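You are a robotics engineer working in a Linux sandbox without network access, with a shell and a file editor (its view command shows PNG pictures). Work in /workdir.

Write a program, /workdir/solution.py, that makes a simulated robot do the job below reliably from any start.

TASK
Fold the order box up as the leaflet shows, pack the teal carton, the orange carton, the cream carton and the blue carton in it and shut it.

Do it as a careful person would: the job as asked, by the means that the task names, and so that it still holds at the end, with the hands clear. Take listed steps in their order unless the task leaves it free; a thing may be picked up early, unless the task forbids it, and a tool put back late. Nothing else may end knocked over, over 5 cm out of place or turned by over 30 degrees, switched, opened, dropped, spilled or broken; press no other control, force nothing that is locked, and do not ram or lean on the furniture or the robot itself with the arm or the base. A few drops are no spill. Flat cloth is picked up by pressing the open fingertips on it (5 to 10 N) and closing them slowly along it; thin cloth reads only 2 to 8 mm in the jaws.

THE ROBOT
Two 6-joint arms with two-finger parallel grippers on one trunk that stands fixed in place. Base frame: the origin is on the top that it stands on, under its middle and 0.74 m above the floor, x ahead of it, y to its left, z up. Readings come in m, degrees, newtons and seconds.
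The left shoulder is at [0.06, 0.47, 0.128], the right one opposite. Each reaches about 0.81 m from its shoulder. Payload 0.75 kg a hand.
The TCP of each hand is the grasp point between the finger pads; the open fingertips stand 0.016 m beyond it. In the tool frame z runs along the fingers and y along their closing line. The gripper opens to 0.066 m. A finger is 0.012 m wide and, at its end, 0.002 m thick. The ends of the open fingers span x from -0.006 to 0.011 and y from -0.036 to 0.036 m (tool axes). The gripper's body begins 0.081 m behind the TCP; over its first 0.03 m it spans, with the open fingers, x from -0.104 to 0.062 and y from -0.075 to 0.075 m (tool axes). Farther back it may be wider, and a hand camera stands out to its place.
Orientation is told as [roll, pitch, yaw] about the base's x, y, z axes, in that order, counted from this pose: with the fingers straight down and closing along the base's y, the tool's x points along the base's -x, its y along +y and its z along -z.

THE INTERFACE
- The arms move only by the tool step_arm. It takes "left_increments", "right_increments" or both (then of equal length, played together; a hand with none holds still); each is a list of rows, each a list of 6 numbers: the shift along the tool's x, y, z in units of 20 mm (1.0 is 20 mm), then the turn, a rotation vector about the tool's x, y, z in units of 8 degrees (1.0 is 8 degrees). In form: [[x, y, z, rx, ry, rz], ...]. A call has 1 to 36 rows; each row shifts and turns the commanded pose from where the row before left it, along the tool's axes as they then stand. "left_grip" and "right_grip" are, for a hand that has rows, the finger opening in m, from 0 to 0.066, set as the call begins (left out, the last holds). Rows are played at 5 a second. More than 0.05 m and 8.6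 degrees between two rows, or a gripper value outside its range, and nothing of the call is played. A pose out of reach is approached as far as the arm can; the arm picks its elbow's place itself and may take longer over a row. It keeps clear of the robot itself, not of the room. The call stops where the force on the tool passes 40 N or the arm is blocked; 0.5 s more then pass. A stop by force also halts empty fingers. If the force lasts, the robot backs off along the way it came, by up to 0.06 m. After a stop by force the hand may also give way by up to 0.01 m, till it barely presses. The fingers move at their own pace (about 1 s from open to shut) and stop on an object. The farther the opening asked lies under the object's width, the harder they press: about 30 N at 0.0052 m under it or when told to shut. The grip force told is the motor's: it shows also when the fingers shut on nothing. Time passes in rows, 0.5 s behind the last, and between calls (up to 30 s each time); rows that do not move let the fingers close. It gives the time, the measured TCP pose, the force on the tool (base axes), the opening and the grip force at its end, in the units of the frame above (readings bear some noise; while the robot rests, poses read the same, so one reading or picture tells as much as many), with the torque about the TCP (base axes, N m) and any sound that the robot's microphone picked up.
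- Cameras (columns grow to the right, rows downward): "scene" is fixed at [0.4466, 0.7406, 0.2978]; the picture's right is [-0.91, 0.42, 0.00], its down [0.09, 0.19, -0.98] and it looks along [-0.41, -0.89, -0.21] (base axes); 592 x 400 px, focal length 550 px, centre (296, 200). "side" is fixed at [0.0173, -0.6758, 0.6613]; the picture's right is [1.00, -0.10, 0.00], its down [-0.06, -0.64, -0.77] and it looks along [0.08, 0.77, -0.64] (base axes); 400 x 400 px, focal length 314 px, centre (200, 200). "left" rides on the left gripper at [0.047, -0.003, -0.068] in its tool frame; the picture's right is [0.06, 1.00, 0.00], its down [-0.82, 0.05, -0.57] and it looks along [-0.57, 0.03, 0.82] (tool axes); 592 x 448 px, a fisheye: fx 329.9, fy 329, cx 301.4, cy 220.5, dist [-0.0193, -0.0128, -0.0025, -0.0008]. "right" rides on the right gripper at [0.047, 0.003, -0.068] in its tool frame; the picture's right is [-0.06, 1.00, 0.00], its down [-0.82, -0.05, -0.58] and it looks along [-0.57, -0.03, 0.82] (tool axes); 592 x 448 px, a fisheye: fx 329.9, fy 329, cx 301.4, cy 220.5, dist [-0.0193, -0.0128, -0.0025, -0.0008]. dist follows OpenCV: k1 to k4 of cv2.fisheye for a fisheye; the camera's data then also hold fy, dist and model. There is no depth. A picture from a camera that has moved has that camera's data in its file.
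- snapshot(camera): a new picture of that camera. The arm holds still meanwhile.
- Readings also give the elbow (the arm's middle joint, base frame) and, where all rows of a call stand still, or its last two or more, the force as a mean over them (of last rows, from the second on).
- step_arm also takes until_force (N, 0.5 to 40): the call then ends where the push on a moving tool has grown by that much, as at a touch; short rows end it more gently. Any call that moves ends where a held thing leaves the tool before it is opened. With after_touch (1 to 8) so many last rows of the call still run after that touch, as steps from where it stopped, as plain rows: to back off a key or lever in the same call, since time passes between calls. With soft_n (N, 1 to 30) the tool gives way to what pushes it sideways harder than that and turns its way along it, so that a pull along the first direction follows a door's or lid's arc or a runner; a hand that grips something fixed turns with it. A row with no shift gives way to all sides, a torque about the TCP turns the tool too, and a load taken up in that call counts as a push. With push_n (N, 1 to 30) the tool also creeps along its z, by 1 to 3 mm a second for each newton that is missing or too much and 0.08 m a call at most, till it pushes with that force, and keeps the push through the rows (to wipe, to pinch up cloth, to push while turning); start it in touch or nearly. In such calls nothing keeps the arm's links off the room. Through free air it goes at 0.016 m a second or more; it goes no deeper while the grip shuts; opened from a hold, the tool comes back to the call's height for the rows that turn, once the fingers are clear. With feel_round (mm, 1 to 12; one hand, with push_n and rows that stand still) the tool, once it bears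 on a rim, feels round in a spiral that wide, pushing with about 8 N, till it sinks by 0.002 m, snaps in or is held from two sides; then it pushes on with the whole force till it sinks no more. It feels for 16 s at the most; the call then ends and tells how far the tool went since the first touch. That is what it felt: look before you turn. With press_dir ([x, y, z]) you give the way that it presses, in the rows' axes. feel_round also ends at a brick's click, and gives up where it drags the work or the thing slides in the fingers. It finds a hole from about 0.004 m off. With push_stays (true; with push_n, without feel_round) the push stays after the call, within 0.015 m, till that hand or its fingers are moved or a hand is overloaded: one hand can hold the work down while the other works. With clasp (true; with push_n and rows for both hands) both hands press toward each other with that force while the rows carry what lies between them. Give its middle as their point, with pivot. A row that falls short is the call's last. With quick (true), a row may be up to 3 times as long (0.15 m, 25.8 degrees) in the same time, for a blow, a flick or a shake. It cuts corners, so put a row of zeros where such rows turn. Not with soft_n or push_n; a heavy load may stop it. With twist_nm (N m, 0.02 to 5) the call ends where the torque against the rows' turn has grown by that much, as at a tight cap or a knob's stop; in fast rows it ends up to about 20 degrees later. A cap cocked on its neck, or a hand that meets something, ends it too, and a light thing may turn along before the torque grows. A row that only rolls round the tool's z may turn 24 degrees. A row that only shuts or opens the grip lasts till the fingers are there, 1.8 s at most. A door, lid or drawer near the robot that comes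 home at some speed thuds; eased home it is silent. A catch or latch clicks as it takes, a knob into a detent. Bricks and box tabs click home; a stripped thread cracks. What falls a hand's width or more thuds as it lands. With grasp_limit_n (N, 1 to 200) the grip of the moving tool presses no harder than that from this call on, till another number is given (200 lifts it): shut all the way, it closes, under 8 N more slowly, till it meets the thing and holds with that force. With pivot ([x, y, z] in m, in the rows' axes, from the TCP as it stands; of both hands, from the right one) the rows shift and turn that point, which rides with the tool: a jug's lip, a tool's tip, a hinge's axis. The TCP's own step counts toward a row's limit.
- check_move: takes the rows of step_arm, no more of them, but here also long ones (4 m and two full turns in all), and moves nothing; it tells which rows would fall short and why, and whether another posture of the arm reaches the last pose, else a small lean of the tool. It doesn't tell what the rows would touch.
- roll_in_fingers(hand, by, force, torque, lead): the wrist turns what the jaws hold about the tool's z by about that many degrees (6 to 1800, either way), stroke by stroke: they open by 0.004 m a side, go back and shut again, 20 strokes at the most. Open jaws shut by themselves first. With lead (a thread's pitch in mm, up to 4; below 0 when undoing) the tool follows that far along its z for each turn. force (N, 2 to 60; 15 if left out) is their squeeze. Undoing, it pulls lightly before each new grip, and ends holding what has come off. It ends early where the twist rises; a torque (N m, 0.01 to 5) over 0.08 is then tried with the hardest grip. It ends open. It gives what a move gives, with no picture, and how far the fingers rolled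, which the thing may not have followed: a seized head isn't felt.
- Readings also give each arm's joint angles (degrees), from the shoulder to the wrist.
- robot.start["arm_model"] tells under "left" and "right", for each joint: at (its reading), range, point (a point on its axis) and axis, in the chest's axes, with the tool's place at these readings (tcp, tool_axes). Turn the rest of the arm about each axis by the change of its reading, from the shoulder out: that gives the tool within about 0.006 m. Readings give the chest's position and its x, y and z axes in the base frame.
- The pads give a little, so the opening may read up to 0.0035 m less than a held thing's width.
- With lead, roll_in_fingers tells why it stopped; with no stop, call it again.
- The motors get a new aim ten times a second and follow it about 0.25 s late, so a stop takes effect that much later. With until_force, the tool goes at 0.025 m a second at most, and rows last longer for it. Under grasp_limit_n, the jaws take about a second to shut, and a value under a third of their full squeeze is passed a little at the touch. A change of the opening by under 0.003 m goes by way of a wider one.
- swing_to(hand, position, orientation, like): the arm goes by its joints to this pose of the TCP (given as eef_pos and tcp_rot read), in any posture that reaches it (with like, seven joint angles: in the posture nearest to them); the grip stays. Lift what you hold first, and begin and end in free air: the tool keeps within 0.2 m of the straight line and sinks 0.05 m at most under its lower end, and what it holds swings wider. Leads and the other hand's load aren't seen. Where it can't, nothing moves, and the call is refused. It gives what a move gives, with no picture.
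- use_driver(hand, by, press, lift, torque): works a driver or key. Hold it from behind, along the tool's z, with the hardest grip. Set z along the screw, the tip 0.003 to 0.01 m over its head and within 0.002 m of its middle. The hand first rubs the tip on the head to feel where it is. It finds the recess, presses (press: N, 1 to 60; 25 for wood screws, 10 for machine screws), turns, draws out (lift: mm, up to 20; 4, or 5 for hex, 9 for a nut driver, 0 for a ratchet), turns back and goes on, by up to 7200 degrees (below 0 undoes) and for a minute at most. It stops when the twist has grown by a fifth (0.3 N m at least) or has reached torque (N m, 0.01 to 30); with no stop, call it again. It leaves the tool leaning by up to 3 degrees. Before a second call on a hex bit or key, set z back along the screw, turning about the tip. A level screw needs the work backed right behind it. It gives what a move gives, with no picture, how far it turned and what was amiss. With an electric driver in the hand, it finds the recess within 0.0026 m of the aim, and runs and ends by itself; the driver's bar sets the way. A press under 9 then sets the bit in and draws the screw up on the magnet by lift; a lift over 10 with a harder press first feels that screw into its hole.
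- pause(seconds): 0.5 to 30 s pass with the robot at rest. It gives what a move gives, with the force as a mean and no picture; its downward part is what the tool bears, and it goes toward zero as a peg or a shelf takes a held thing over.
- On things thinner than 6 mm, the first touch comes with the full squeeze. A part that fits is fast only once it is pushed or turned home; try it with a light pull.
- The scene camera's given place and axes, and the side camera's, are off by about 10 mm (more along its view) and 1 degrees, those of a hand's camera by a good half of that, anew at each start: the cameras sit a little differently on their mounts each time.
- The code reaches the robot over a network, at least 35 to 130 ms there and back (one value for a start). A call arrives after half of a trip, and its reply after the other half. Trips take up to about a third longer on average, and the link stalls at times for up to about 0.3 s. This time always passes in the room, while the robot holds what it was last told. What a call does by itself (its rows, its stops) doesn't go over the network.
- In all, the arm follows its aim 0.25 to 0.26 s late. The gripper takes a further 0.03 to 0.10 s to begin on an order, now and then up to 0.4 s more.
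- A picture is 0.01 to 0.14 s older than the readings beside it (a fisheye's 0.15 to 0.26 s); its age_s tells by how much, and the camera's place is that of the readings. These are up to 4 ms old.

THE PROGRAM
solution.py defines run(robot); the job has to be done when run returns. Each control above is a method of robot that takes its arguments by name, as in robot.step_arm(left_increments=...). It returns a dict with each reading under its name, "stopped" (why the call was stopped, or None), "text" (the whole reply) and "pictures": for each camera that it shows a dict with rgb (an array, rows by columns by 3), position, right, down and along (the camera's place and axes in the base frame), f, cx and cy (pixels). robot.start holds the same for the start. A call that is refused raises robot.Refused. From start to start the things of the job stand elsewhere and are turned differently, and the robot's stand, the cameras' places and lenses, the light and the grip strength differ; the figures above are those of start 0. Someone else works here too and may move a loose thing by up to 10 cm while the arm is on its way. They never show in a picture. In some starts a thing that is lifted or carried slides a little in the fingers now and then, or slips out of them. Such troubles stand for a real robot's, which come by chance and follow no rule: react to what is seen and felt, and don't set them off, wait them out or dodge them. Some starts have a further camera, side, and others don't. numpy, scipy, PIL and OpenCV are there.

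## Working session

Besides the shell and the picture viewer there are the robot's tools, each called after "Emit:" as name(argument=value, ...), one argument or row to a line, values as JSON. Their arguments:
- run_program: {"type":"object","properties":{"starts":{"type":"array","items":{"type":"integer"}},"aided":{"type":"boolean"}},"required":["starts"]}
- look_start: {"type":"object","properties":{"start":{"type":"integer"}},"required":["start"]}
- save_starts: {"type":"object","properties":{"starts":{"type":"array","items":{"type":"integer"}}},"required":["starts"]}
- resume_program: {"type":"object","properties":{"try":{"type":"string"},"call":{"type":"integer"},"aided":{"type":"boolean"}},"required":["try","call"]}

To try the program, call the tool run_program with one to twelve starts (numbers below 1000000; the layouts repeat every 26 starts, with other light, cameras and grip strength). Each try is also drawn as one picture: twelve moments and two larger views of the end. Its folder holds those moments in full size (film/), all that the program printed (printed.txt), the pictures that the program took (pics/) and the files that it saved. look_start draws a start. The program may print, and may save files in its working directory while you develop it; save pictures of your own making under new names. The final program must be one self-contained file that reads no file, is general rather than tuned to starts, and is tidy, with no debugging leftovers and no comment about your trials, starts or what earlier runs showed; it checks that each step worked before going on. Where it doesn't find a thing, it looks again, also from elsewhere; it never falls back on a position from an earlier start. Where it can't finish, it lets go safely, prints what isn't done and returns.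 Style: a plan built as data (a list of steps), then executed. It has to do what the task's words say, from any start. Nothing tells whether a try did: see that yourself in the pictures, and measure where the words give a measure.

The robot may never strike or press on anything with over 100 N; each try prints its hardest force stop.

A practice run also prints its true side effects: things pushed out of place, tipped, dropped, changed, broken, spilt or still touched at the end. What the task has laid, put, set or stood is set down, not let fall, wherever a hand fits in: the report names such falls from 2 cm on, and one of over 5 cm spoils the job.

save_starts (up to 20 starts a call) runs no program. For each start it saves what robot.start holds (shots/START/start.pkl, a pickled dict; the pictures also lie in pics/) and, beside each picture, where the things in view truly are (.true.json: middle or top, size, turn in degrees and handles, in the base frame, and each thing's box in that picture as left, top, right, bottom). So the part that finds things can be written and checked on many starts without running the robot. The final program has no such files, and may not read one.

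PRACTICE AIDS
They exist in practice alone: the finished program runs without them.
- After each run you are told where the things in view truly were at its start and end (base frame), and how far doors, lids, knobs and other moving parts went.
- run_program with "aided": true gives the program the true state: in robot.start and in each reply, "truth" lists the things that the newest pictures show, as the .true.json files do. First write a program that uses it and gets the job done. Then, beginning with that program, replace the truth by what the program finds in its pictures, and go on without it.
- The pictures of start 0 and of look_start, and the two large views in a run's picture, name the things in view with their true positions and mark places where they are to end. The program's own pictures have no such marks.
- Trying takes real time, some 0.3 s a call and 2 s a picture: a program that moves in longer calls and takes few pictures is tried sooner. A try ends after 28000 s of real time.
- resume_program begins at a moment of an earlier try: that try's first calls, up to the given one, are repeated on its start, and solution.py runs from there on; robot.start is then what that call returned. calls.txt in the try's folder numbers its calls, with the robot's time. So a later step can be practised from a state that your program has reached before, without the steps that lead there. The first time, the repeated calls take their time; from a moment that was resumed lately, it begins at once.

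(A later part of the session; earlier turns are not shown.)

```bash
cd /workdir; cat dev/p1_base.py dev/p2_arm.py dev/p3_box.py
```

```text
import collections
import contextlib
import copy
import itertools
import re

import numpy as np
import cv2
from scipy.ndimage import gaussian_filter, map_coordinates
from scipy.optimize import least_squares
from scipy.spatial import cKDTree
from scipy.spatial.transform import Rotation

HANDS = ("left", "right")
DOWN = np.diag([-1.0, 1.0, -1.0])
UP = np.array([0.0, 0.0, 1.0])
TIP = np.array([0.0038, 0.0, 0.016])  # middle of the fingertips, in the tool frame
OPEN = 0.066


class Trouble(Exception):
    """A step that cannot be finished."""


class Moved(Trouble):
    """A thing that is no longer where a step was planned for it."""


# ---------------------------------------------------------------- geometry

def turn(axis, angle):
    """Rotation matrix about a unit axis; the angle is in radians."""
    x, y, z = axis
    c, s = np.cos(angle), np.sin(angle)
    d = 1 - c
    return np.array([[c + x * x * d, x * y * d - z * s, x * z * d + y * s],
                     [x * y * d + z * s, c + y * y * d, y * z * d - x * s],
                     [x * z * d - y * s, y * z * d + x * s, c + z * z * d]])


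def rot_x(degrees):
    return turn((1, 0, 0), np.radians(degrees))


def rot_y(degrees):
    return turn((0, 1, 0), np.radians(degrees))


def rot_z(degrees):
    return turn((0, 0, 1), np.radians(degrees))


def exp_rot(vector):
    angle = np.sqrt(vector @ vector)
    return turn(vector / angle, angle) if angle > 1e-12 else np.eye(3)


def log_rot(matrix):
    skew = np.array([matrix[2, 1] - matrix[1, 2], matrix[0, 2] - matrix[2, 0], matrix[1, 0] - matrix[0, 1]]) / 2
    sine, cosine = np.sqrt(skew @ skew), (np.trace(matrix) - 1) / 2
    if cosine < -0.9:
        return Rotation.from_matrix(matrix).as_rotvec()
    return skew * (np.arctan2(sine, cosine) / sine if sine > 1e-12 else 1.0)


def nearest_rotation(matrix):
    u, _, v = np.linalg.svd(matrix)
    return u @ v


def wrap(degrees, period=360.0):
    return (degrees + period / 2) % period - period / 2


def hand_rot(heading, lean=0.0, spin=0.0):
    """Tool axes: the fingers lean from straight down toward the heading, then spin about themselves."""
    return rot_z(heading) @ rot_y(-lean) @ DOWN @ rot_z(spin)


class Pose:
    """A place p with axes R; as the aim of a hand, also the force that the hand is to exert there."""

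    def __init__(self, p, R=np.eye(3), push=(0, 0, 0)):
        self.p, self.R, self.push = np.asarray(p, float), R, np.asarray(push, float)

    def __matmul__(self, other):
        if isinstance(other, Pose):
            return Pose(self.p + self.R @ other.p, self.R @ other.R, self.R @ other.push)
        return np.asarray(other, float) @ self.R.T + self.p

    def inv(self):
        return Pose(-self.R.T @ self.p, self.R.T)

    def shifted(self, by):
        return Pose(self.p + by, self.R, self.push)

    def pressing(self, newtons):
        return Pose(self.p, self.R, -newtons * UP)

    def toward(self, other, part):
        return Pose(self.p + (other.p - self.p) * part, self.R @ exp_rot(log_rot(self.R.T @ other.R) * part),
                    self.push + (other.push - self.push) * part)

    def gap(self, other):
        """Distance in m and angle in degrees."""
        return np.linalg.norm(other.p - self.p), np.degrees(np.linalg.norm(log_rot(self.R.T @ other.R)))

    @property
    def yaw(self):
        return np.degrees(np.arctan2(self.R[1, 0], self.R[0, 0]))


def on_table(x, y, yaw):
    return Pose([x, y, 0.0], rot_z(yaw))


# ---------------------------------------------------------------- arms

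JOINTS = [0, 1, 3, 4, 5, 6]  # the third reading is no joint
UPPER_ARM, FOREARM, HAND_LENGTH, CRANK = 0.3059, 0.3, 0.2, np.radians(11.24)


class Arm:
    """One arm: its chain of joints, where it truly is for given readings, and how it trails its command."""

    def __init__(self, name, start):
        model, chest = start["arm_model"][name], np.array(start["chest position"])
        self.name = name
        self.at = np.radians(np.array(model["at"])[JOINTS])
        self.points = np.array(model["point"])[JOINTS] + chest
        self.axes = np.array(model["axis"])[JOINTS]
        self.axes /= np.linalg.norm(self.axes, axis=1)[:, None]
        self.limits = np.radians(np.array(model["range"])[JOINTS]) + np.radians([2.5, -2.5])
        self.rest = Pose(np.array(model["tcp"]) + chest, nearest_rotation(np.array(model["tool_axes"]).T))
        self.shoulder = self.chain(np.zeros(6))[2][1]
        side = 1 if name == "left" else -1
        self.nominal_mount = Pose([0.047, -0.003 * side, -0.068], rot_z(90 - 3.4 * side) @ rot_x(-35.1))
        self.errors = np.zeros(len(ERROR_SPREAD))
        self.trailing, self.doubt = TRAILING.copy(), np.array([np.diag(row ** 2) for row in TRAILING_SPREAD])
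        self.way, self.load = np.zeros(6), np.zeros((0, 3))  # way: how each joint moved last; load: points round a thing in the hand
        self.read(start)
        self.resync()

    def chain(self, q):
        """Tool pose, joint axes and joint points for joint angles q."""
        R, t, axes, points = np.eye(3), np.zeros(3), np.empty((6, 3)), np.empty((6, 3))
        for i in range(6):
            axes[i], points[i] = R @ self.axes[i], R @ self.points[i] + t
            R = R @ turn(self.axes[i], q[i] - self.at[i])
            t = points[i] - R @ self.points[i]
        return Pose(t, R) @ self.rest, axes, points

    def weight_torque(self, q):
        """Rough torque of the arm's own weight about each joint."""
        tool, axes, points = self.chain(q)
        masses = [(1.0, (points[1] + points[2]) / 2, 1), (0.8, (points[2] + points[4]) / 2, 3),
                  (0.9, (points[4] + tool.p) / 2 - 0.01 * tool.R[:, 0], 5)]
        torque = np.zeros(6)
        for mass, centre, last in masses:
            lever = centre - points[:last + 1]
            torque[:last + 1] += 9.8 * mass * (lever[:, 0] * axes[:last + 1, 1] - lever[:, 1] * axes[:last + 1, 0])
        return torque

    @staticmethod
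    def deviation(torque, way, errors):
        """How far the true joint angles lie from their readings: offset, flex and play."""
        return errors[:6] + errors[12:18] * torque - errors[18:24] * way

    def mount(self, errors=None):
        errors = self.errors if errors is None else errors
        return Pose(self.nominal_mount.p + errors[6:9], exp_rot(errors[9:12]) @ self.nominal_mount.R)

    def true_tool(self, q, way):
        return self.chain(q + self.deviation(self.weight_torque(q), way, self.errors))[0].shifted(self.errors[24:])

    def solve(self, tool, q):
        """Joint angles near q that put the chain's tool at a pose, and what is left over."""
        q = q.copy()
        for _ in range(40):
            now, axes, points = self.chain(q)
            miss = np.r_[tool.p - now.p, 0.2 * log_rot(tool.R @ now.R.T)]
            if np.abs(miss).max() < 2e-6:
                break
            jac = np.vstack([np.cross(axes, now.p - points).T, 0.2 * axes.T])
            step = np.linalg.solve(jac.T @ jac + 1e-6 * np.eye(6), jac.T @ miss)
            q += step * min(1.0, 0.3 / np.abs(step).max())
        return q, np.linalg.norm(miss)

    def joints_for(self, tip, q, way):
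        """Readings at which the fingertips truly stand at a pose."""
        off = self.deviation(self.weight_torque(q), way, self.errors)
        true, miss = self.solve(tip.shifted(-self.errors[24:]) @ Pose(-TIP), q + off)
        q = true - self.deviation(self.weight_torque(true), way, self.errors)
        if miss > 1e-3 or np.any(q < self.limits[:, 0]) or np.any(q > self.limits[:, 1]):
            raise Trouble(f"the {self.name} arm does not reach {np.round(tip.p, 3)} (joints {np.degrees(q).round()})")
        return q

    def postures(self, P, R):
        """Rough joint angles along runs of fingertip places and axes, for the better wrist flip, and their margin in degrees."""
        sign, wrist = self.axes[0, 2], P + R @ (-TIP - [0, 0, HAND_LENGTH]) - self.shoulder
        bend = np.arccos(np.clip(((wrist ** 2).sum(axis=-1) - UPPER_ARM ** 2 - FOREARM ** 2) / (2 * UPPER_ARM * FOREARM), -1, 1))
        lift = (np.arctan2(np.hypot(wrist[..., 0], wrist[..., 1]), wrist[..., 2])
                - np.arctan2(FOREARM * np.sin(bend), UPPER_ARM + FOREARM * np.cos(bend)))
        heading = np.arctan2(wrist[..., 1], wrist[..., 0])
        c, s, C, S = (f(angle)[..., None] for angle in (heading, lift + bend) for f in (np.cos, np.sin))
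        outward, y = c * R[..., 0, :] + s * R[..., 1, :], c * R[..., 1, :] - s * R[..., 0, :]
        x, z = C * outward - S * R[..., 2, :], S * outward + C * R[..., 2, :]
        q = np.stack([sign * heading, lift - CRANK, bend + CRANK, sign * np.arctan2(y[..., 2], x[..., 2]),
                      np.arccos(np.clip(z[..., 2], -1, 1)), sign * np.arctan2(z[..., 1], -z[..., 0])], axis=-1)
        q = wrap(np.array([q, q * [1, 1, 1, 1, -1, 1] + np.pi * np.array([0, 0, 0, 1, 0, 1])]), 2 * np.pi)
        q[..., 1:, :] = q[..., :1, :] + np.cumsum(wrap(np.diff(q, axis=-2), 2 * np.pi), axis=-2)
        margin = np.minimum(q - self.limits[:, 0], self.limits[:, 1] - q).min(axis=-1)
        margin = np.degrees(np.minimum(margin, np.minimum(np.abs(q[..., 4]) - 0.22, bend / 2 - 0.1)).min(axis=-1))
        flipped = np.diff(np.minimum(margin, 25) - np.abs(q[..., 3]).max(axis=-1), axis=0)[0] > 0
        return np.where(flipped[..., None, None], q[1], q[0]), np.where(flipped, margin[1], margin[0])

    def joints_along(self, *tips):
        return self.postures(np.array([tip.p for tip in tips]), np.array([tip.R for tip in tips]))[0]

    def read(self, reply):
        name = self.name
        self.reading = Pose(reply[name + "_eef_pos"],
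                            Rotation.from_euler("xyz", reply[name + "_tcp_rot"], degrees=True).as_matrix() @ DOWN)
        self.angles = reply[name + "_joint angles"]
        q = np.radians(np.array(self.angles)[JOINTS])
        self.q = (q + self.solve(self.reading, q)[0]) / 2
        self.force = np.array(reply[name + "_wrist_force"])
        self.width = reply[name + "_grip_width"]
        self.squeeze = reply[name + "_grasp_force"]

    def resync(self):
        """Takes the measured pose as the commanded one."""
        self.command, self.q_command, self.q_goal = self.reading, self.q.copy(), self.q.copy()
        self.goal = self.tip

    @property
    def tip(self):
        return self.true_tool(self.q, self.way) @ Pose(TIP)

    def effort(self, tip, q):
        """How far the soft joints have to be led on for the fingertips to exert their push."""
        _, axes, points = self.chain(q)
        return np.cross(axes, tip.p - points) @ tip.push / STIFFNESS

    def commands_for(self, tips):
        """Joint commands that lead the fingertips through poses, ahead by the friction and the sag."""
        q, way, anchor, plan = self.q_goal, self.way, self.q_goal + self.effort(self.goal, self.q_goal), []
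        for tip in tips:
            q = self.joints_for(tip, q, way)
            led = q + self.effort(tip, q)
            moved = np.abs(led - anchor) > np.radians(0.12)
            way, anchor = np.where(moved, np.sign(led - anchor), way), np.where(moved, led, anchor)
            plan.append((tip, q, way, led + self.lead(q, way)))
        return plan

    def causes(self, q, way):
        torque = self.weight_torque(q)
        return np.c_[way, way * np.abs(torque), torque, np.ones(6)]

    def lead(self, q, way):
        """How far the command has to be ahead of the joints, for their friction and their sag."""
        return (self.trailing * self.causes(q, way)).sum(axis=1)

    def learn_trailing(self):
        """Updates the lead from how far the arm has come to rest behind its command in free air."""
        self.doubt[:, 3, 3] += np.radians(0.06) ** 2
        causes = self.causes(self.q, self.way)
        spread = np.einsum("ijk,ik->ij", self.doubt, causes)
        gain = spread / ((spread * causes).sum(axis=1) + np.radians(0.22) ** 2)[:, None]
        self.trailing += gain * np.clip(self.q_command - self.q - self.lead(self.q, self.way), -0.015, 0.015)[:, None]
        self.doubt -= gain[:, :, None] * spread[:, None]


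# For each joint: friction, friction per N m, sag per N m and a constant.
TRAILING = np.radians([[0.28, 0, 0, 0], [0.3, 0.05, -0.12, 0], [0.38, 0.03, -0.14, 0], [0.12, 0, -0.3, 0], [0.12, 0, 0, 0], [0.28, 0, 0, 0]])
TRAILING_SPREAD = np.radians([[0.12, 0.02, sag, 0.2] for sag in (0, 0.05, 0.06, 0.2, 0.2, 0)])
STIFFNESS = np.array([95.0, 250.0, 240.0, 70.0, 80.0, 40.0])  # N m per radian
# Joint offsets, the camera's shift and turn on its mount, flex per N m, play, and the shift of the arm's foot.
ERROR_SPREAD = np.r_[np.radians([1.0, 1.0, 1.0, 2.0, 2.0, 2.0]), [0.005] * 3, np.radians([0.7] * 3),
                     np.radians([0.01, 0.05, 0.1, 0.4, 0.4, 0.1]), np.radians([0.1, 0.05, 0.05, 0.15, 0.15, 0.15]), [0.002] * 3]


class Rig:
    """Both arms, moved through true fingertip poses."""

    def __init__(self, robot):
        self.robot = robot
        self.arms = {name: Arm(name, robot.start) for name in HANDS}
        self.clicks = 0

    def call(self, control, **arguments):
        try:
            return getattr(self.robot, control)(**arguments)
        except self.robot.Refused as refusal:
            raise Trouble(f"the robot refuses: {refusal}") from None

    def take(self, reply):
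        self.clicks += reply["text"].count("click")
        for arm in self.arms.values():
            arm.read(reply)
        return reply

    def move(self, paths, grip=None, pace=0.02, swing=6.0, wait=0, **options):
        """Leads each arm in paths through its list of poses, in step."""
        tips = {arm: [] for arm in paths}
        last = {arm: arm.goal for arm in paths}
        for i in range(max(len(path) for path in paths.values())):
            aims = {arm: path[min(i, len(path) - 1)] for arm, path in paths.items()}
            gaps = np.array([[*last[arm].gap(aims[arm]), np.linalg.norm(aims[arm].push - last[arm].push),
                              np.ptp(arm.joints_along(last[arm], aims[arm]), axis=0).max()] for arm in paths])
            count = max(1, int(np.ceil((gaps / [pace, swing, 6.5, 0.18]).max() - 1e-6)))
            for arm in paths:
                tips[arm] += [last[arm].toward(aims[arm], k / count) for k in range(1, count + 1)]
            last = aims
        plans = {arm: arm.commands_for(tips[arm] + [last[arm]] * wait) for arm in paths}
        for first in range(0, len(next(iter(plans.values()))), 32):
            self.play({arm: plan[first:first + 32] for arm, plan in plans.items()}, grip or {}, options)

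    def play(self, plans, grip, options):
        """Sends one call. A card that slips from between the fingers ends it early; the rest is then sent anew."""
        call = dict(options)
        runs = {arm: [arm.command] + [arm.chain(row[3])[0] for row in plan] for arm, plan in plans.items()}
        gaps = np.array([[a.gap(b) for a, b in zip(run, run[1:])] for run in runs.values()])
        counts = (gaps / [0.049, 8.5]).max(axis=(0, 2)).astype(int) + 1
        for arm, run in runs.items():
            aims = [a.toward(b, k / count) for a, b, count in zip(run, run[1:], counts) for k in range(count)] + run[-1:]
            steps = [a.inv() @ b for a, b in zip(aims, aims[1:])]
            call[arm.name + "_increments"] = [np.r_[step.p / 0.02, np.degrees(log_rot(step.R)) / 8].tolist() for step in steps]
            if arm in grip:
                call[arm.name + "_grip"] = float(grip[arm])
        reply = self.call("step_arm", **call)
        for arm, plan in plans.items():
            arm.command, (arm.goal, arm.q_goal, arm.way, arm.q_command) = runs[arm][-1], plan[-1]
        self.take(reply)
        slipped = re.search(r"row (\d+).*held thing left", reply["stopped"] or "")
        if slipped and not any(len(arm.load) for arm in plans):
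            rest = {arm: plan[np.searchsorted(np.cumsum(counts[:-1]), int(slipped[1])):] for arm, plan in plans.items()}
            for arm in self.arms.values():
                arm.command = arm.reading
                rest.setdefault(arm, [(arm.goal, arm.q_goal, arm.way, arm.q_command)] * max(map(len, rest.values())))
            return self.play(rest, grip, options)
        if reply["stopped"] or "out of reach" in reply["text"]:
            for arm in self.arms.values() if reply["stopped"] else plans:
                arm.resync()
            raise Trouble(f"a move was cut short: {reply['stopped'] or 'out of reach'}")
        for arm in plans:
            if np.abs(arm.q - arm.q_goal).max() > 0.2:
                arm.q_goal = arm.joints_for(arm.goal, arm.q, arm.way)

    def swing_to(self, arm, command):
        """Sends an arm through free air to a joint command; from then on, its commanded pose is a known one."""
        aim = arm.chain(command)[0]
        angles = Rotation.from_matrix(aim.R @ DOWN).as_euler("xyz", degrees=True)
        reply = self.take(self.call("swing_to", hand=arm.name, position=aim.p.tolist(), orientation=angles.tolist(),
                                    like=np.insert(np.degrees(command), 2, 0).tolist()))
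        if reply["stopped"] or np.abs(arm.q - command).max() > 0.2:
            for each in self.arms.values():
                each.resync()
            raise Trouble(f"the {arm.name} arm did not arrive: {reply['stopped']}")
        arm.command, arm.q_command = aim, command

    def sync(self, arm):
        arm.resync()
        self.swing_to(arm, arm.q + arm.lead(arm.q, np.zeros(6)))

    def swing(self, arm, tip, q):
        """Goes by the joints to a fingertip pose, in the posture nearest to q."""
        q = arm.joints_for(tip, q, arm.way)
        way = np.where(np.abs(q - arm.q) > 0.02, np.sign(q - arm.q), arm.way)
        self.swing_to(arm, q + arm.lead(q, way))
        arm.goal, arm.q_goal, arm.way = tip, q, way

    def pause(self, seconds):
        self.take(self.call("pause", seconds=seconds))

    def picture(self, camera):
        return self.call("snapshot", camera=camera)["pictures"][camera]

# ---------------------------------------------------------------- the box
# Box frame: the origin lies under the middle of the floor, u (x) runs to the box's right, v (y) toward its lid.

CARD = 0.003
HALF_WIDTH, HALF_DEPTH, WALL = 0.0965, 0.0715, 0.048


def mirrored(half):
    return half + [(-u, v) for u, v in half[::-1]]


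def make_panels():
    """name: (parent, point on the crease, axis that folds it up, outline counter-clockwise), lying flat, in m."""
    panels = {
        "floor": (None, (0, 71.5), (-1, 0), mirrored([(96.5, -71.5), (96.5, 71.5)])),
        "front": ("floor", (0, -71.5), (-1, 0), mirrored([(97, -119.6), (97, -71.5)])),
        "top": ("front", (0, -119.6), (-1, 0), mirrored([(94.3, -126.6), (94.3, -119.6)])),
        "inner": ("top", (0, -126.6), (-1, 0), mirrored(
            [(37, -172.6), (38, -175.8), (69, -175.8), (70, -172.6), (90.8, -172.6), (94, -126.6)])),
        "back": ("floor", (0, 71.5), (1, 0), mirrored([(96.5, 71.5), (96.5, 119.6)])),
        "lid": ("back", (0, 119.6), (1, 0), mirrored([(92.2, 119.6), (92.2, 252.7)])),
        "flap": ("lid", (0, 252.7), (1, 0), mirrored([(86.8, 252.7), (75.5, 292.3)])),
    }
    right = {
        "side": ("floor", (96.5, 0), (0, -1), [(96.5, -68.3), (144.5, -68.3), (144.5, 68.3), (96.5, 68.3)]),
        "front ear": ("side", (0, -68.3), (-1, 0),
                      [(99.8, -128.4), (132.5, -128.4), (142.6, -108.3), (142.6, -68.3), (99.8, -68.3)]),
        "back ear": ("side", (0, 68.3), (1, 0),
                     [(99.6, 68.3), (142.6, 68.3), (142.6, 104), (132.4, 123.8), (99.6, 123.8)]),
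        "wing": ("lid", (92.2, 0), (0, -1),
                 [(92.2, 126), (100, 127.5), (108, 133), (120, 146), (132, 169.5), (132, 230), (92.2, 245.8)]),
    }
    for name, (parent, point, axis, outline) in right.items():
        for side, sign in (("right ", 1), ("left ", -1)):
            panels[side + name] = (side + parent if parent == "side" else parent, (point[0] * sign, point[1]),
                                   (axis[0], axis[1] * sign), [(u * sign, v) for u, v in outline[::sign]])
    return {name: (parent, np.r_[np.array(point) / 1000, CARD / 2], np.r_[axis, 0.0], np.array(outline) / 1000)
            for name, (parent, point, axis, outline) in panels.items()}


PANELS = make_panels()
SLOTS = [np.array([(a, -67), (a, -62.7), (b, -62.7), (b, -67)]) / 1000 for a, b in ((35.8, 71.5), (-71.5, -35.8))]


def panel_poses(angles):
    """Where each panel's flat outline goes when the creases stand at these angles (degrees; 0 if left out).

    The floor's angle is that by which the box tips over its back crease."""
    poses = {}
    for name, (parent, point, axis, _) in PANELS.items():
        R = turn(axis, np.radians(angles.get(name, 0.0)))
        poses[name] = (poses[parent] if parent else Pose([0, 0, 0])) @ Pose(point - R @ point, R)
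    return poses


def cut_edges():
    """Points along the cut edges: panel number, place on the flat sheet, outward normal."""
    rows = []
    for number, (name, (parent, point, axis, outline)) in enumerate(PANELS.items()):
        creases = [(point, axis)] * bool(parent) + [(p, a) for up, p, a, _ in PANELS.values() if up == name]
        for ring in [outline] + (SLOTS if name == "floor" else []):
            for a, b in zip(ring, np.roll(ring, -1, axis=0)):
                length = np.linalg.norm(b - a)
                along = (b - a) / length
                if any(abs((a - p[:2]) @ [x[1], -x[0]]) + abs((b - p[:2]) @ [x[1], -x[0]]) < 1e-4 for p, x in creases):
                    continue
                rows += [(number, *(a + along * t), along[1], -along[0]) for t in np.arange(0.003, length - 0.002, 0.003)]
    rows = np.array(rows)
    return rows[:, 0].astype(int), rows[:, 1:3], rows[:, 3:5]


EDGE_PANEL, EDGE_PLACE, EDGE_NORMAL = cut_edges()


# The cartons: length, width and height, and the place of each in the box.
CARTONS = {"teal": (0.058, 0.042, 0.02), "orange": (0.062, 0.04, 0.018), "cream": (0.05, 0.036, 0.018), "blue": (0.054, 0.04, 0.02)}
PLACES = {name: Pose([u, v, CARD], rot_z(90)) for name, u, v in (
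    ("teal", -0.037, -0.024), ("orange", 0.037, -0.022), ("cream", 0.037, 0.0398), ("blue", -0.037, 0.0378))}
TRAY = np.array([0.174, 0.204, 0.012])
```

```bash
cd /workdir; cat dev/p5_room.py
```

```text
# ---------------------------------------------------------------- room to move

def shell(low, high, heights, top_low=None, top_high=None):
    """Points on a tapered block of the hand; mm, across the fingertip frame and up from the fingertips."""
    sizes = np.r_[np.subtract(high, low), heights[1] - heights[0]]
    parts = np.stack(np.meshgrid(*(np.linspace(0, 1, int(size / 19) + 2) for size in sizes)), axis=-1).reshape(-1, 3)
    parts = parts[(parts % 1 == 0).any(axis=1)]
    a, b = (foot + np.subtract(top or foot, foot) * parts[:, 2:] for foot, top in ((low, top_low), (high, top_high)))
    return np.c_[a + (b - a) * parts[:, :2], -heights[0] - sizes[2] * parts[:, 2]] / 1000


FINGER = np.vstack([shell((-8, 0.5), (7, 4.5), (7, 65), (-32, 6), (23, 27)), shell((-32, 6), (23, 27), (77, 90), (-22, 8), (15, 27))])
BODY = np.vstack([shell((-30, -75), (16, 75), (90, 117)), shell((-45, -16), (28, 16), (132, 150)),
                  shell((-127, -27), (-45, 27), (110, 157)), shell((15, -11), (60, 11), (80, 110)),
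                  [(0.04 * np.cos(a), 0.04 * np.sin(a), -h) for a in np.arange(0, 6.2, 0.63) for h in np.arange(0.165, 0.25, 0.02)]])
FINGERS = 2 * len(FINGER)
MAST = [((0, 0, 0), (0, 0, 0.08), 0.046), ((0, 0, 0.09), (-0.2, 0, 0.59), 0.022)]
FEET = [(Pose([0.06, 0.4425 * side, 0]), np.array([-0.117, -0.101, -1]), np.array([0.117, 0.101, 0.1])) for side in (1, -1)]
ROOMY, TIGHT = 0.02, 0.004


def hand_points(width):
    """Points on the fingers, then on the hand's body, in the fingertip frame."""
    finger = FINGER + [0, width / 2, 0]
    return np.vstack([finger, finger * [1, -1, 1], BODY])


def arm_points(arm, q, tip, width):
    _, axes, joints = arm.chain(q)
    ring = 0.046 * np.array([turn(axes[3], angle) @ axes[2] for angle in np.arange(0, 6, 0.45)])
    forearm = joints[2] + np.arange(0, 1.1, 0.06)[:, None, None] * (joints[4] - joints[2]) + ring
    return np.vstack([tip @ hand_points(width), tip @ arm.load, forearm.reshape(-1, 3)])


def gaps_to_rod(points, a, b, radius):
    along, off = np.subtract(b, a), points - a
    return np.linalg.norm(off - np.clip(off @ along / (along @ along), 0, 1)[..., None] * along, axis=-1) - radius


def gaps_to_block(points, pose, low, high):
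    inside = (points - pose.p) @ pose.R
    off = np.maximum(np.maximum(low - inside, inside - high), 0)
    return np.sqrt(np.einsum("...i,...i", off, off))


def gap_between(points, others):
    return min(cKDTree(others).query(points, distance_upper_bound=2 * ROOMY)[0].min(), 2 * ROOMY)


def panel_blocks(box, angles):
    return {name: (box @ pose, np.r_[PANELS[name][3].min(axis=0), 0], np.r_[PANELS[name][3].max(axis=0), CARD])
            for name, pose in panel_poses(angles).items()}


def box_points(angles):
    """Points round all panels, in the box frame."""
    return np.vstack([pose @ np.linspace([*a, CARD / 2], [*b, CARD / 2], int(np.linalg.norm(b - a) / 0.025) + 1, endpoint=False)
                      for name, pose in panel_poses(angles).items() for a, b in zip(PANELS[name][3], np.roll(PANELS[name][3], -1, 0))])


class Room:
    """The distance from any place to what stands round the box, and the stretch of x in which the table is."""
    CELL, LOW, HIGH = 0.004, np.array([-0.34, -0.62, 0.0]), np.array([0.7, 0.62, 0.32])

    def __init__(self, blocks, table):
        self.blocks, self.tray, self.table = blocks, blocks[0][0], table
        xs, ys, zs = (np.arange(a, b, self.CELL) for a, b in zip(self.LOW, self.HIGH))
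        self.field = np.empty((len(xs), len(ys), len(zs)), np.float32)
        for field, x in zip(self.field, xs):
            points = np.stack(np.broadcast_arrays(x, ys[:, None], zs), axis=-1)
            mast = [np.where(points[..., 2] > 0.014, gaps_to_rod(points, *rod), 1) for rod in MAST]  # flat card slides under it
            field[:] = np.min(mast + [gaps_to_block(points, *foot) for foot in FEET]
                              + [2 * gaps_to_block(points, *block) for block in blocks], axis=0)

    def gaps(self, points, frame=Pose([0, 0, 0])):
        """Distances at points that are given in a frame."""
        cells = points.reshape(-1, 3) @ np.float32(frame.R.T / self.CELL) + np.float32((frame.p - self.LOW) / self.CELL + 0.5)
        return self.field.take(np.ravel_multi_index(cells.astype(int).T, self.field.shape, mode="clip")).reshape(points.shape[:-1])

    def for_box(self, box, points, borne):
        """Room round the box's points; 0 unless the table bears certain others."""
        x = (box @ borne)[:, 0]
        return self.gaps(points, box).min() if self.table[0] < x.min() and x.max() < self.table[1] else 0.0


class Reach:
    """One way for a hand to do a job: the fingertip poses that mark it (box frame), the opening and a style."""

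    def __init__(self, poses, width, cost=0.0, **style):
        self.poses, self.width, self.cost = poses, width, cost
        self.__dict__.update(style)


class Ways:
    """The reaches that keep clear of the box, which passes through states meanwhile. The fingers may touch some panels.

    A help is given since a certain pose of the working hand. Both hands may have to bear a push in some direction."""

    def __init__(self, angles, push, reaches, states, touched, since=0):
        self.push, self.since = push, since
        P, R = (np.array([[getattr(pose, part) for pose in reach.poses] for reach in reaches]) for part in "pR")
        points = np.array([hand_points(reach.width) for reach in reaches])[:, None] @ R.swapaxes(2, 3) + P[:, :, None]
        room = np.minimum(ROOMY, points[:, :, FINGERS:, 2].min(axis=(1, 2)))
        for i, state in enumerate(states):
            for name, block in panel_blocks(Pose([0, 0, 0]), {**angles, **state}).items():
                gaps = gaps_to_block(points[:, min(i, P.shape[1] - 1)], *block)
                room = np.minimum(room, 2 * gaps[:, FINGERS:].min(axis=1))
                if name not in touched:
                    room = np.minimum(room, 4 * gaps[:, :FINGERS].min(axis=1))
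        keep = room > TIGHT
        self.reaches, self.room, self.P, self.R = [r for r, k in zip(reaches, keep) if k], room[keep], P[keep], R[keep]
        self.points, self.cost = points[keep].astype(np.float32), np.array([reach.cost for reach in self.reaches])

    def rate(self, arm, box, room, wanted=True):
        """The least room of each reach, in m; a degree to a joint's limit counts as a millimetre."""
        lever = np.abs((box @ self.P[:, 1] - arm.shoulder) @ np.cross(UP, box.R @ self.push))  # the first joint is the softest
        least = np.where(wanted, np.minimum(self.room, (0.47 - lever) / 7), 0)
        use = least > TIGHT
        least[use] = np.minimum(least[use], arm.postures(box @ self.P[use], box.R @ self.R[use])[1] / 1000)
        use = least > TIGHT
        least[use] = np.minimum(least[use], room.gaps(self.points[use], box).min(axis=(1, 2), initial=1))
        return least

    def take(self, number, arm, box):
        """A reach as an arm would do it; None if the robot's own guard round its feet would stop it."""
        reach = copy.copy(self.reaches[number])
        reach.arm, tips = arm, [box @ pose for pose in reach.poses]
        reach.q = arm.joints_along(*tips)
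        reach.points = [arm_points(arm, q, tip, reach.width) for q, tip in zip(reach.q, tips)]
        as_read = np.vstack([arm.chain(q - arm.errors[:6])[0] @ (TIP + hand_points(reach.width)) for q in reach.q])
        return reach if min(gaps_to_block(as_read, *foot).min() for foot in FEET) > 0.002 else None


class Task:
    """The ways of a working hand, and those of the other hand for each help that it gives, for the box with certain angles."""

    def __init__(self, angles, work, *helps, borne=(), hands=HANDS, push=(0, 0, 0), fetching=False):
        self.work, *self.helps = (Ways(angles, push, *ways) for ways in (work, *helps))
        self.hands, self.fetching, self.apart = hands, fetching, {}
        self.swept = np.unique(np.vstack([box_points({**angles, **state}) for state in work[1]]).round(4), axis=0).astype(np.float32)
        self.borne = np.array([(u, v, 0) for u, v in [*borne, *itertools.product((-0.08, 0.08), (-0.055, 0.055))]])

    def room_between(self, number, ways):
        """Room between one working reach and each helping one."""
        if (number, ways) not in self.apart:
            tree = cKDTree(self.work.points[number, ways.since:].reshape(-1, 3))
            self.apart[number, ways] = 1.5 * (tree.query(ways.points[:, :3], distance_upper_bound=0.022)[0].min(axis=(1, 2)) - 0.008)
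        return self.apart[number, ways]

    def options(self, arms, box, room, fussy, count):
        """Some of the best choices: (merit, room, working arm, its reach's number, other arm, its best numbers for each help)."""
        found = []
        for arm, other in (arms, arms[::-1]):
            works = self.work.rate(arm, box, room, arm.name in self.hands)
            numbers = [i for i in np.argsort(fussy * self.work.cost - works) if works[i] > TIGHT][:count]
            rates = [ways.rate(other, box, room, np.any([self.room_between(i, ways) > TIGHT for i in numbers], axis=0))
                     for ways in self.helps if numbers]
            for i in numbers:
                least, cost, ranks = works[i], self.work.cost[i], []
                for ways, rate in zip(self.helps, rates):
                    rooms = np.minimum(np.minimum(rate, self.room_between(i, ways)), works[i])
                    order = np.argsort(np.where(rooms > TIGHT, fussy * ways.cost - rooms, 1))[:count]
                    least, cost = min(least, rooms[order[0]]), cost + ways.cost[order[0]]
                    ranks.append(order[rooms[order] > TIGHT])
                if least > TIGHT:
                    found.append((least - fussy * cost, least, arm, i, other, ranks))
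        return sorted(found, key=lambda choice: -choice[0])

    def room_at(self, arms, box, room):
        """How much room the task has with the box at a place."""
        round_box = room.for_box(box, self.swept, self.borne)
        if self.fetching:  # the hand has to get at the tray, and from there to the box without climbing over the lid
            high, extent = box @ self.swept[self.swept[:, 2] > 0.06], np.array([0.105, 0.125, 1])
            round_box = min(round_box, gaps_to_block(high, room.tray, -extent, extent).min(),
                            0.01 + gaps_to_rod(high * [1, 1, 0], box.p, room.tray.p, 0).min() / 5)
        found = round_box > TIGHT and self.options(arms, box, room, 0.25, 4)
        return min(found[0][1], round_box) if found else 0.0

    def choose(self, arms, box, room):
        """The working reach and the helping ones."""
        for _, least, arm, i, other, ranks in self.options(arms, box, room, 1.0, 12):
            chosen = [self.work.take(i, arm, box)]
            for ways, numbers in zip(self.helps, ranks):
                helps = (ways.take(j, other, box) for j in numbers if chosen[0])
                chosen.append(next((reach for reach in helps if reach and
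                                    gap_between(np.vstack(chosen[0].points[ways.since:]), np.vstack(reach.points)) > 0.01), None))
            if all(chosen):
                chosen[0].room = least
                return chosen
        raise Trouble("there is no room for the hands")


# The box has to be moved about for the hands to get at it. Its stations lie on a grid of x, y and yaw; costs are in seconds.
STATIONS = np.arange(-0.06, 0.39, 0.02), np.arange(-0.28, 0.29, 0.02), np.arange(-180.0, 180, 10)
NEIGHBOURS = [(step, 0.5 * np.linalg.norm(step)) for step in itertools.product((-1, 0, 1), repeat=3) if any(step)]
MOVE_COST = 14.0


def station(cell):
    return on_table(*(axis[i] for axis, i in zip(STATIONS, cell)))


def cell_of(box):
    (xs, ys, yaws), (x, y, _) = STATIONS, box.p
    return np.abs(xs[1:-1] - x).argmin() + 1, np.abs(ys[1:-1] - y).argmin() + 1, np.abs(wrap(yaws - box.yaw)).argmin()


def over_stations(measure):
    shape = [len(axis) for axis in STATIONS]
    values = np.zeros(shape)
    values[1:-1, 1:-1] = np.reshape([measure(station((i + 1, j + 1, k))) for i, j, k in np.ndindex(*np.add(shape, [-2, -2, 0]))],
                                    np.add(shape, [-2, -2, 0]))
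    return values


def cramp_cost(room):
    return np.where(room > TIGHT, 70 * (1 - np.minimum(room / ROOMY, 1)) ** 2, np.inf)


class Chart:
    """Where to have the box for a task, so that it and all later ones cost the least."""

    def __init__(self, task, angles, arms, room, later):
        self.task, self.later = task, later.copy()
        self.points, self.borne = box_points(angles).astype(np.float32), task.borne[-4:]
        self.there = cramp_cost(over_stations(lambda box: task.room_at(arms, box, room))) + later
        self.toll = np.interp(over_stations(lambda box: room.for_box(box, self.points, self.borne)), [0, 0.005, 0.012, 0.024], [400, 30, 1, 0])
        self.toll[[0, -1]] = self.toll[:, [0, -1]] = np.inf
        self.effort = 1 if angles["left side"] > 50 else 3  # the flat blank is harder to move
        self.spread()

    def spread(self):
        """Works out the cost from each station on, with and without moving the box first."""
        self.moving, before = self.there, None
        while not np.array_equal(self.moving, before):
            before = self.moving
            via = np.min([np.roll(before, step, (0, 1, 2)) + self.effort * price for step, price in NEIGHBOURS], axis=0)
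            self.moving = np.minimum(self.there, via + self.toll)
        self.total = np.minimum(self.there, self.moving + self.effort * MOVE_COST)

    def avoid(self, box):
        """Makes a place at which the task has failed, and those round it, dear."""
        cells = np.ix_(*(np.arange(i - 1, i + 2) % size for i, size in zip(cell_of(box), self.there.shape)))
        self.there[cells] += 300
        self.later[cells] += 300
        self.spread()

    def route(self, box):
        """The stations that lead from the box's place to the best one."""
        cells = [cell_of(box)]
        while self.moving[cells[-1]] < self.there[cells[-1]]:
            options = [(tuple(np.add(cells[-1], step) % self.there.shape), price) for step, price in NEIGHBOURS]
            cells.append(min(options, key=lambda option: self.moving[option[0]] + self.effort * option[1])[0])
        return [station(cell) for cell in cells[1:] or cells]
```

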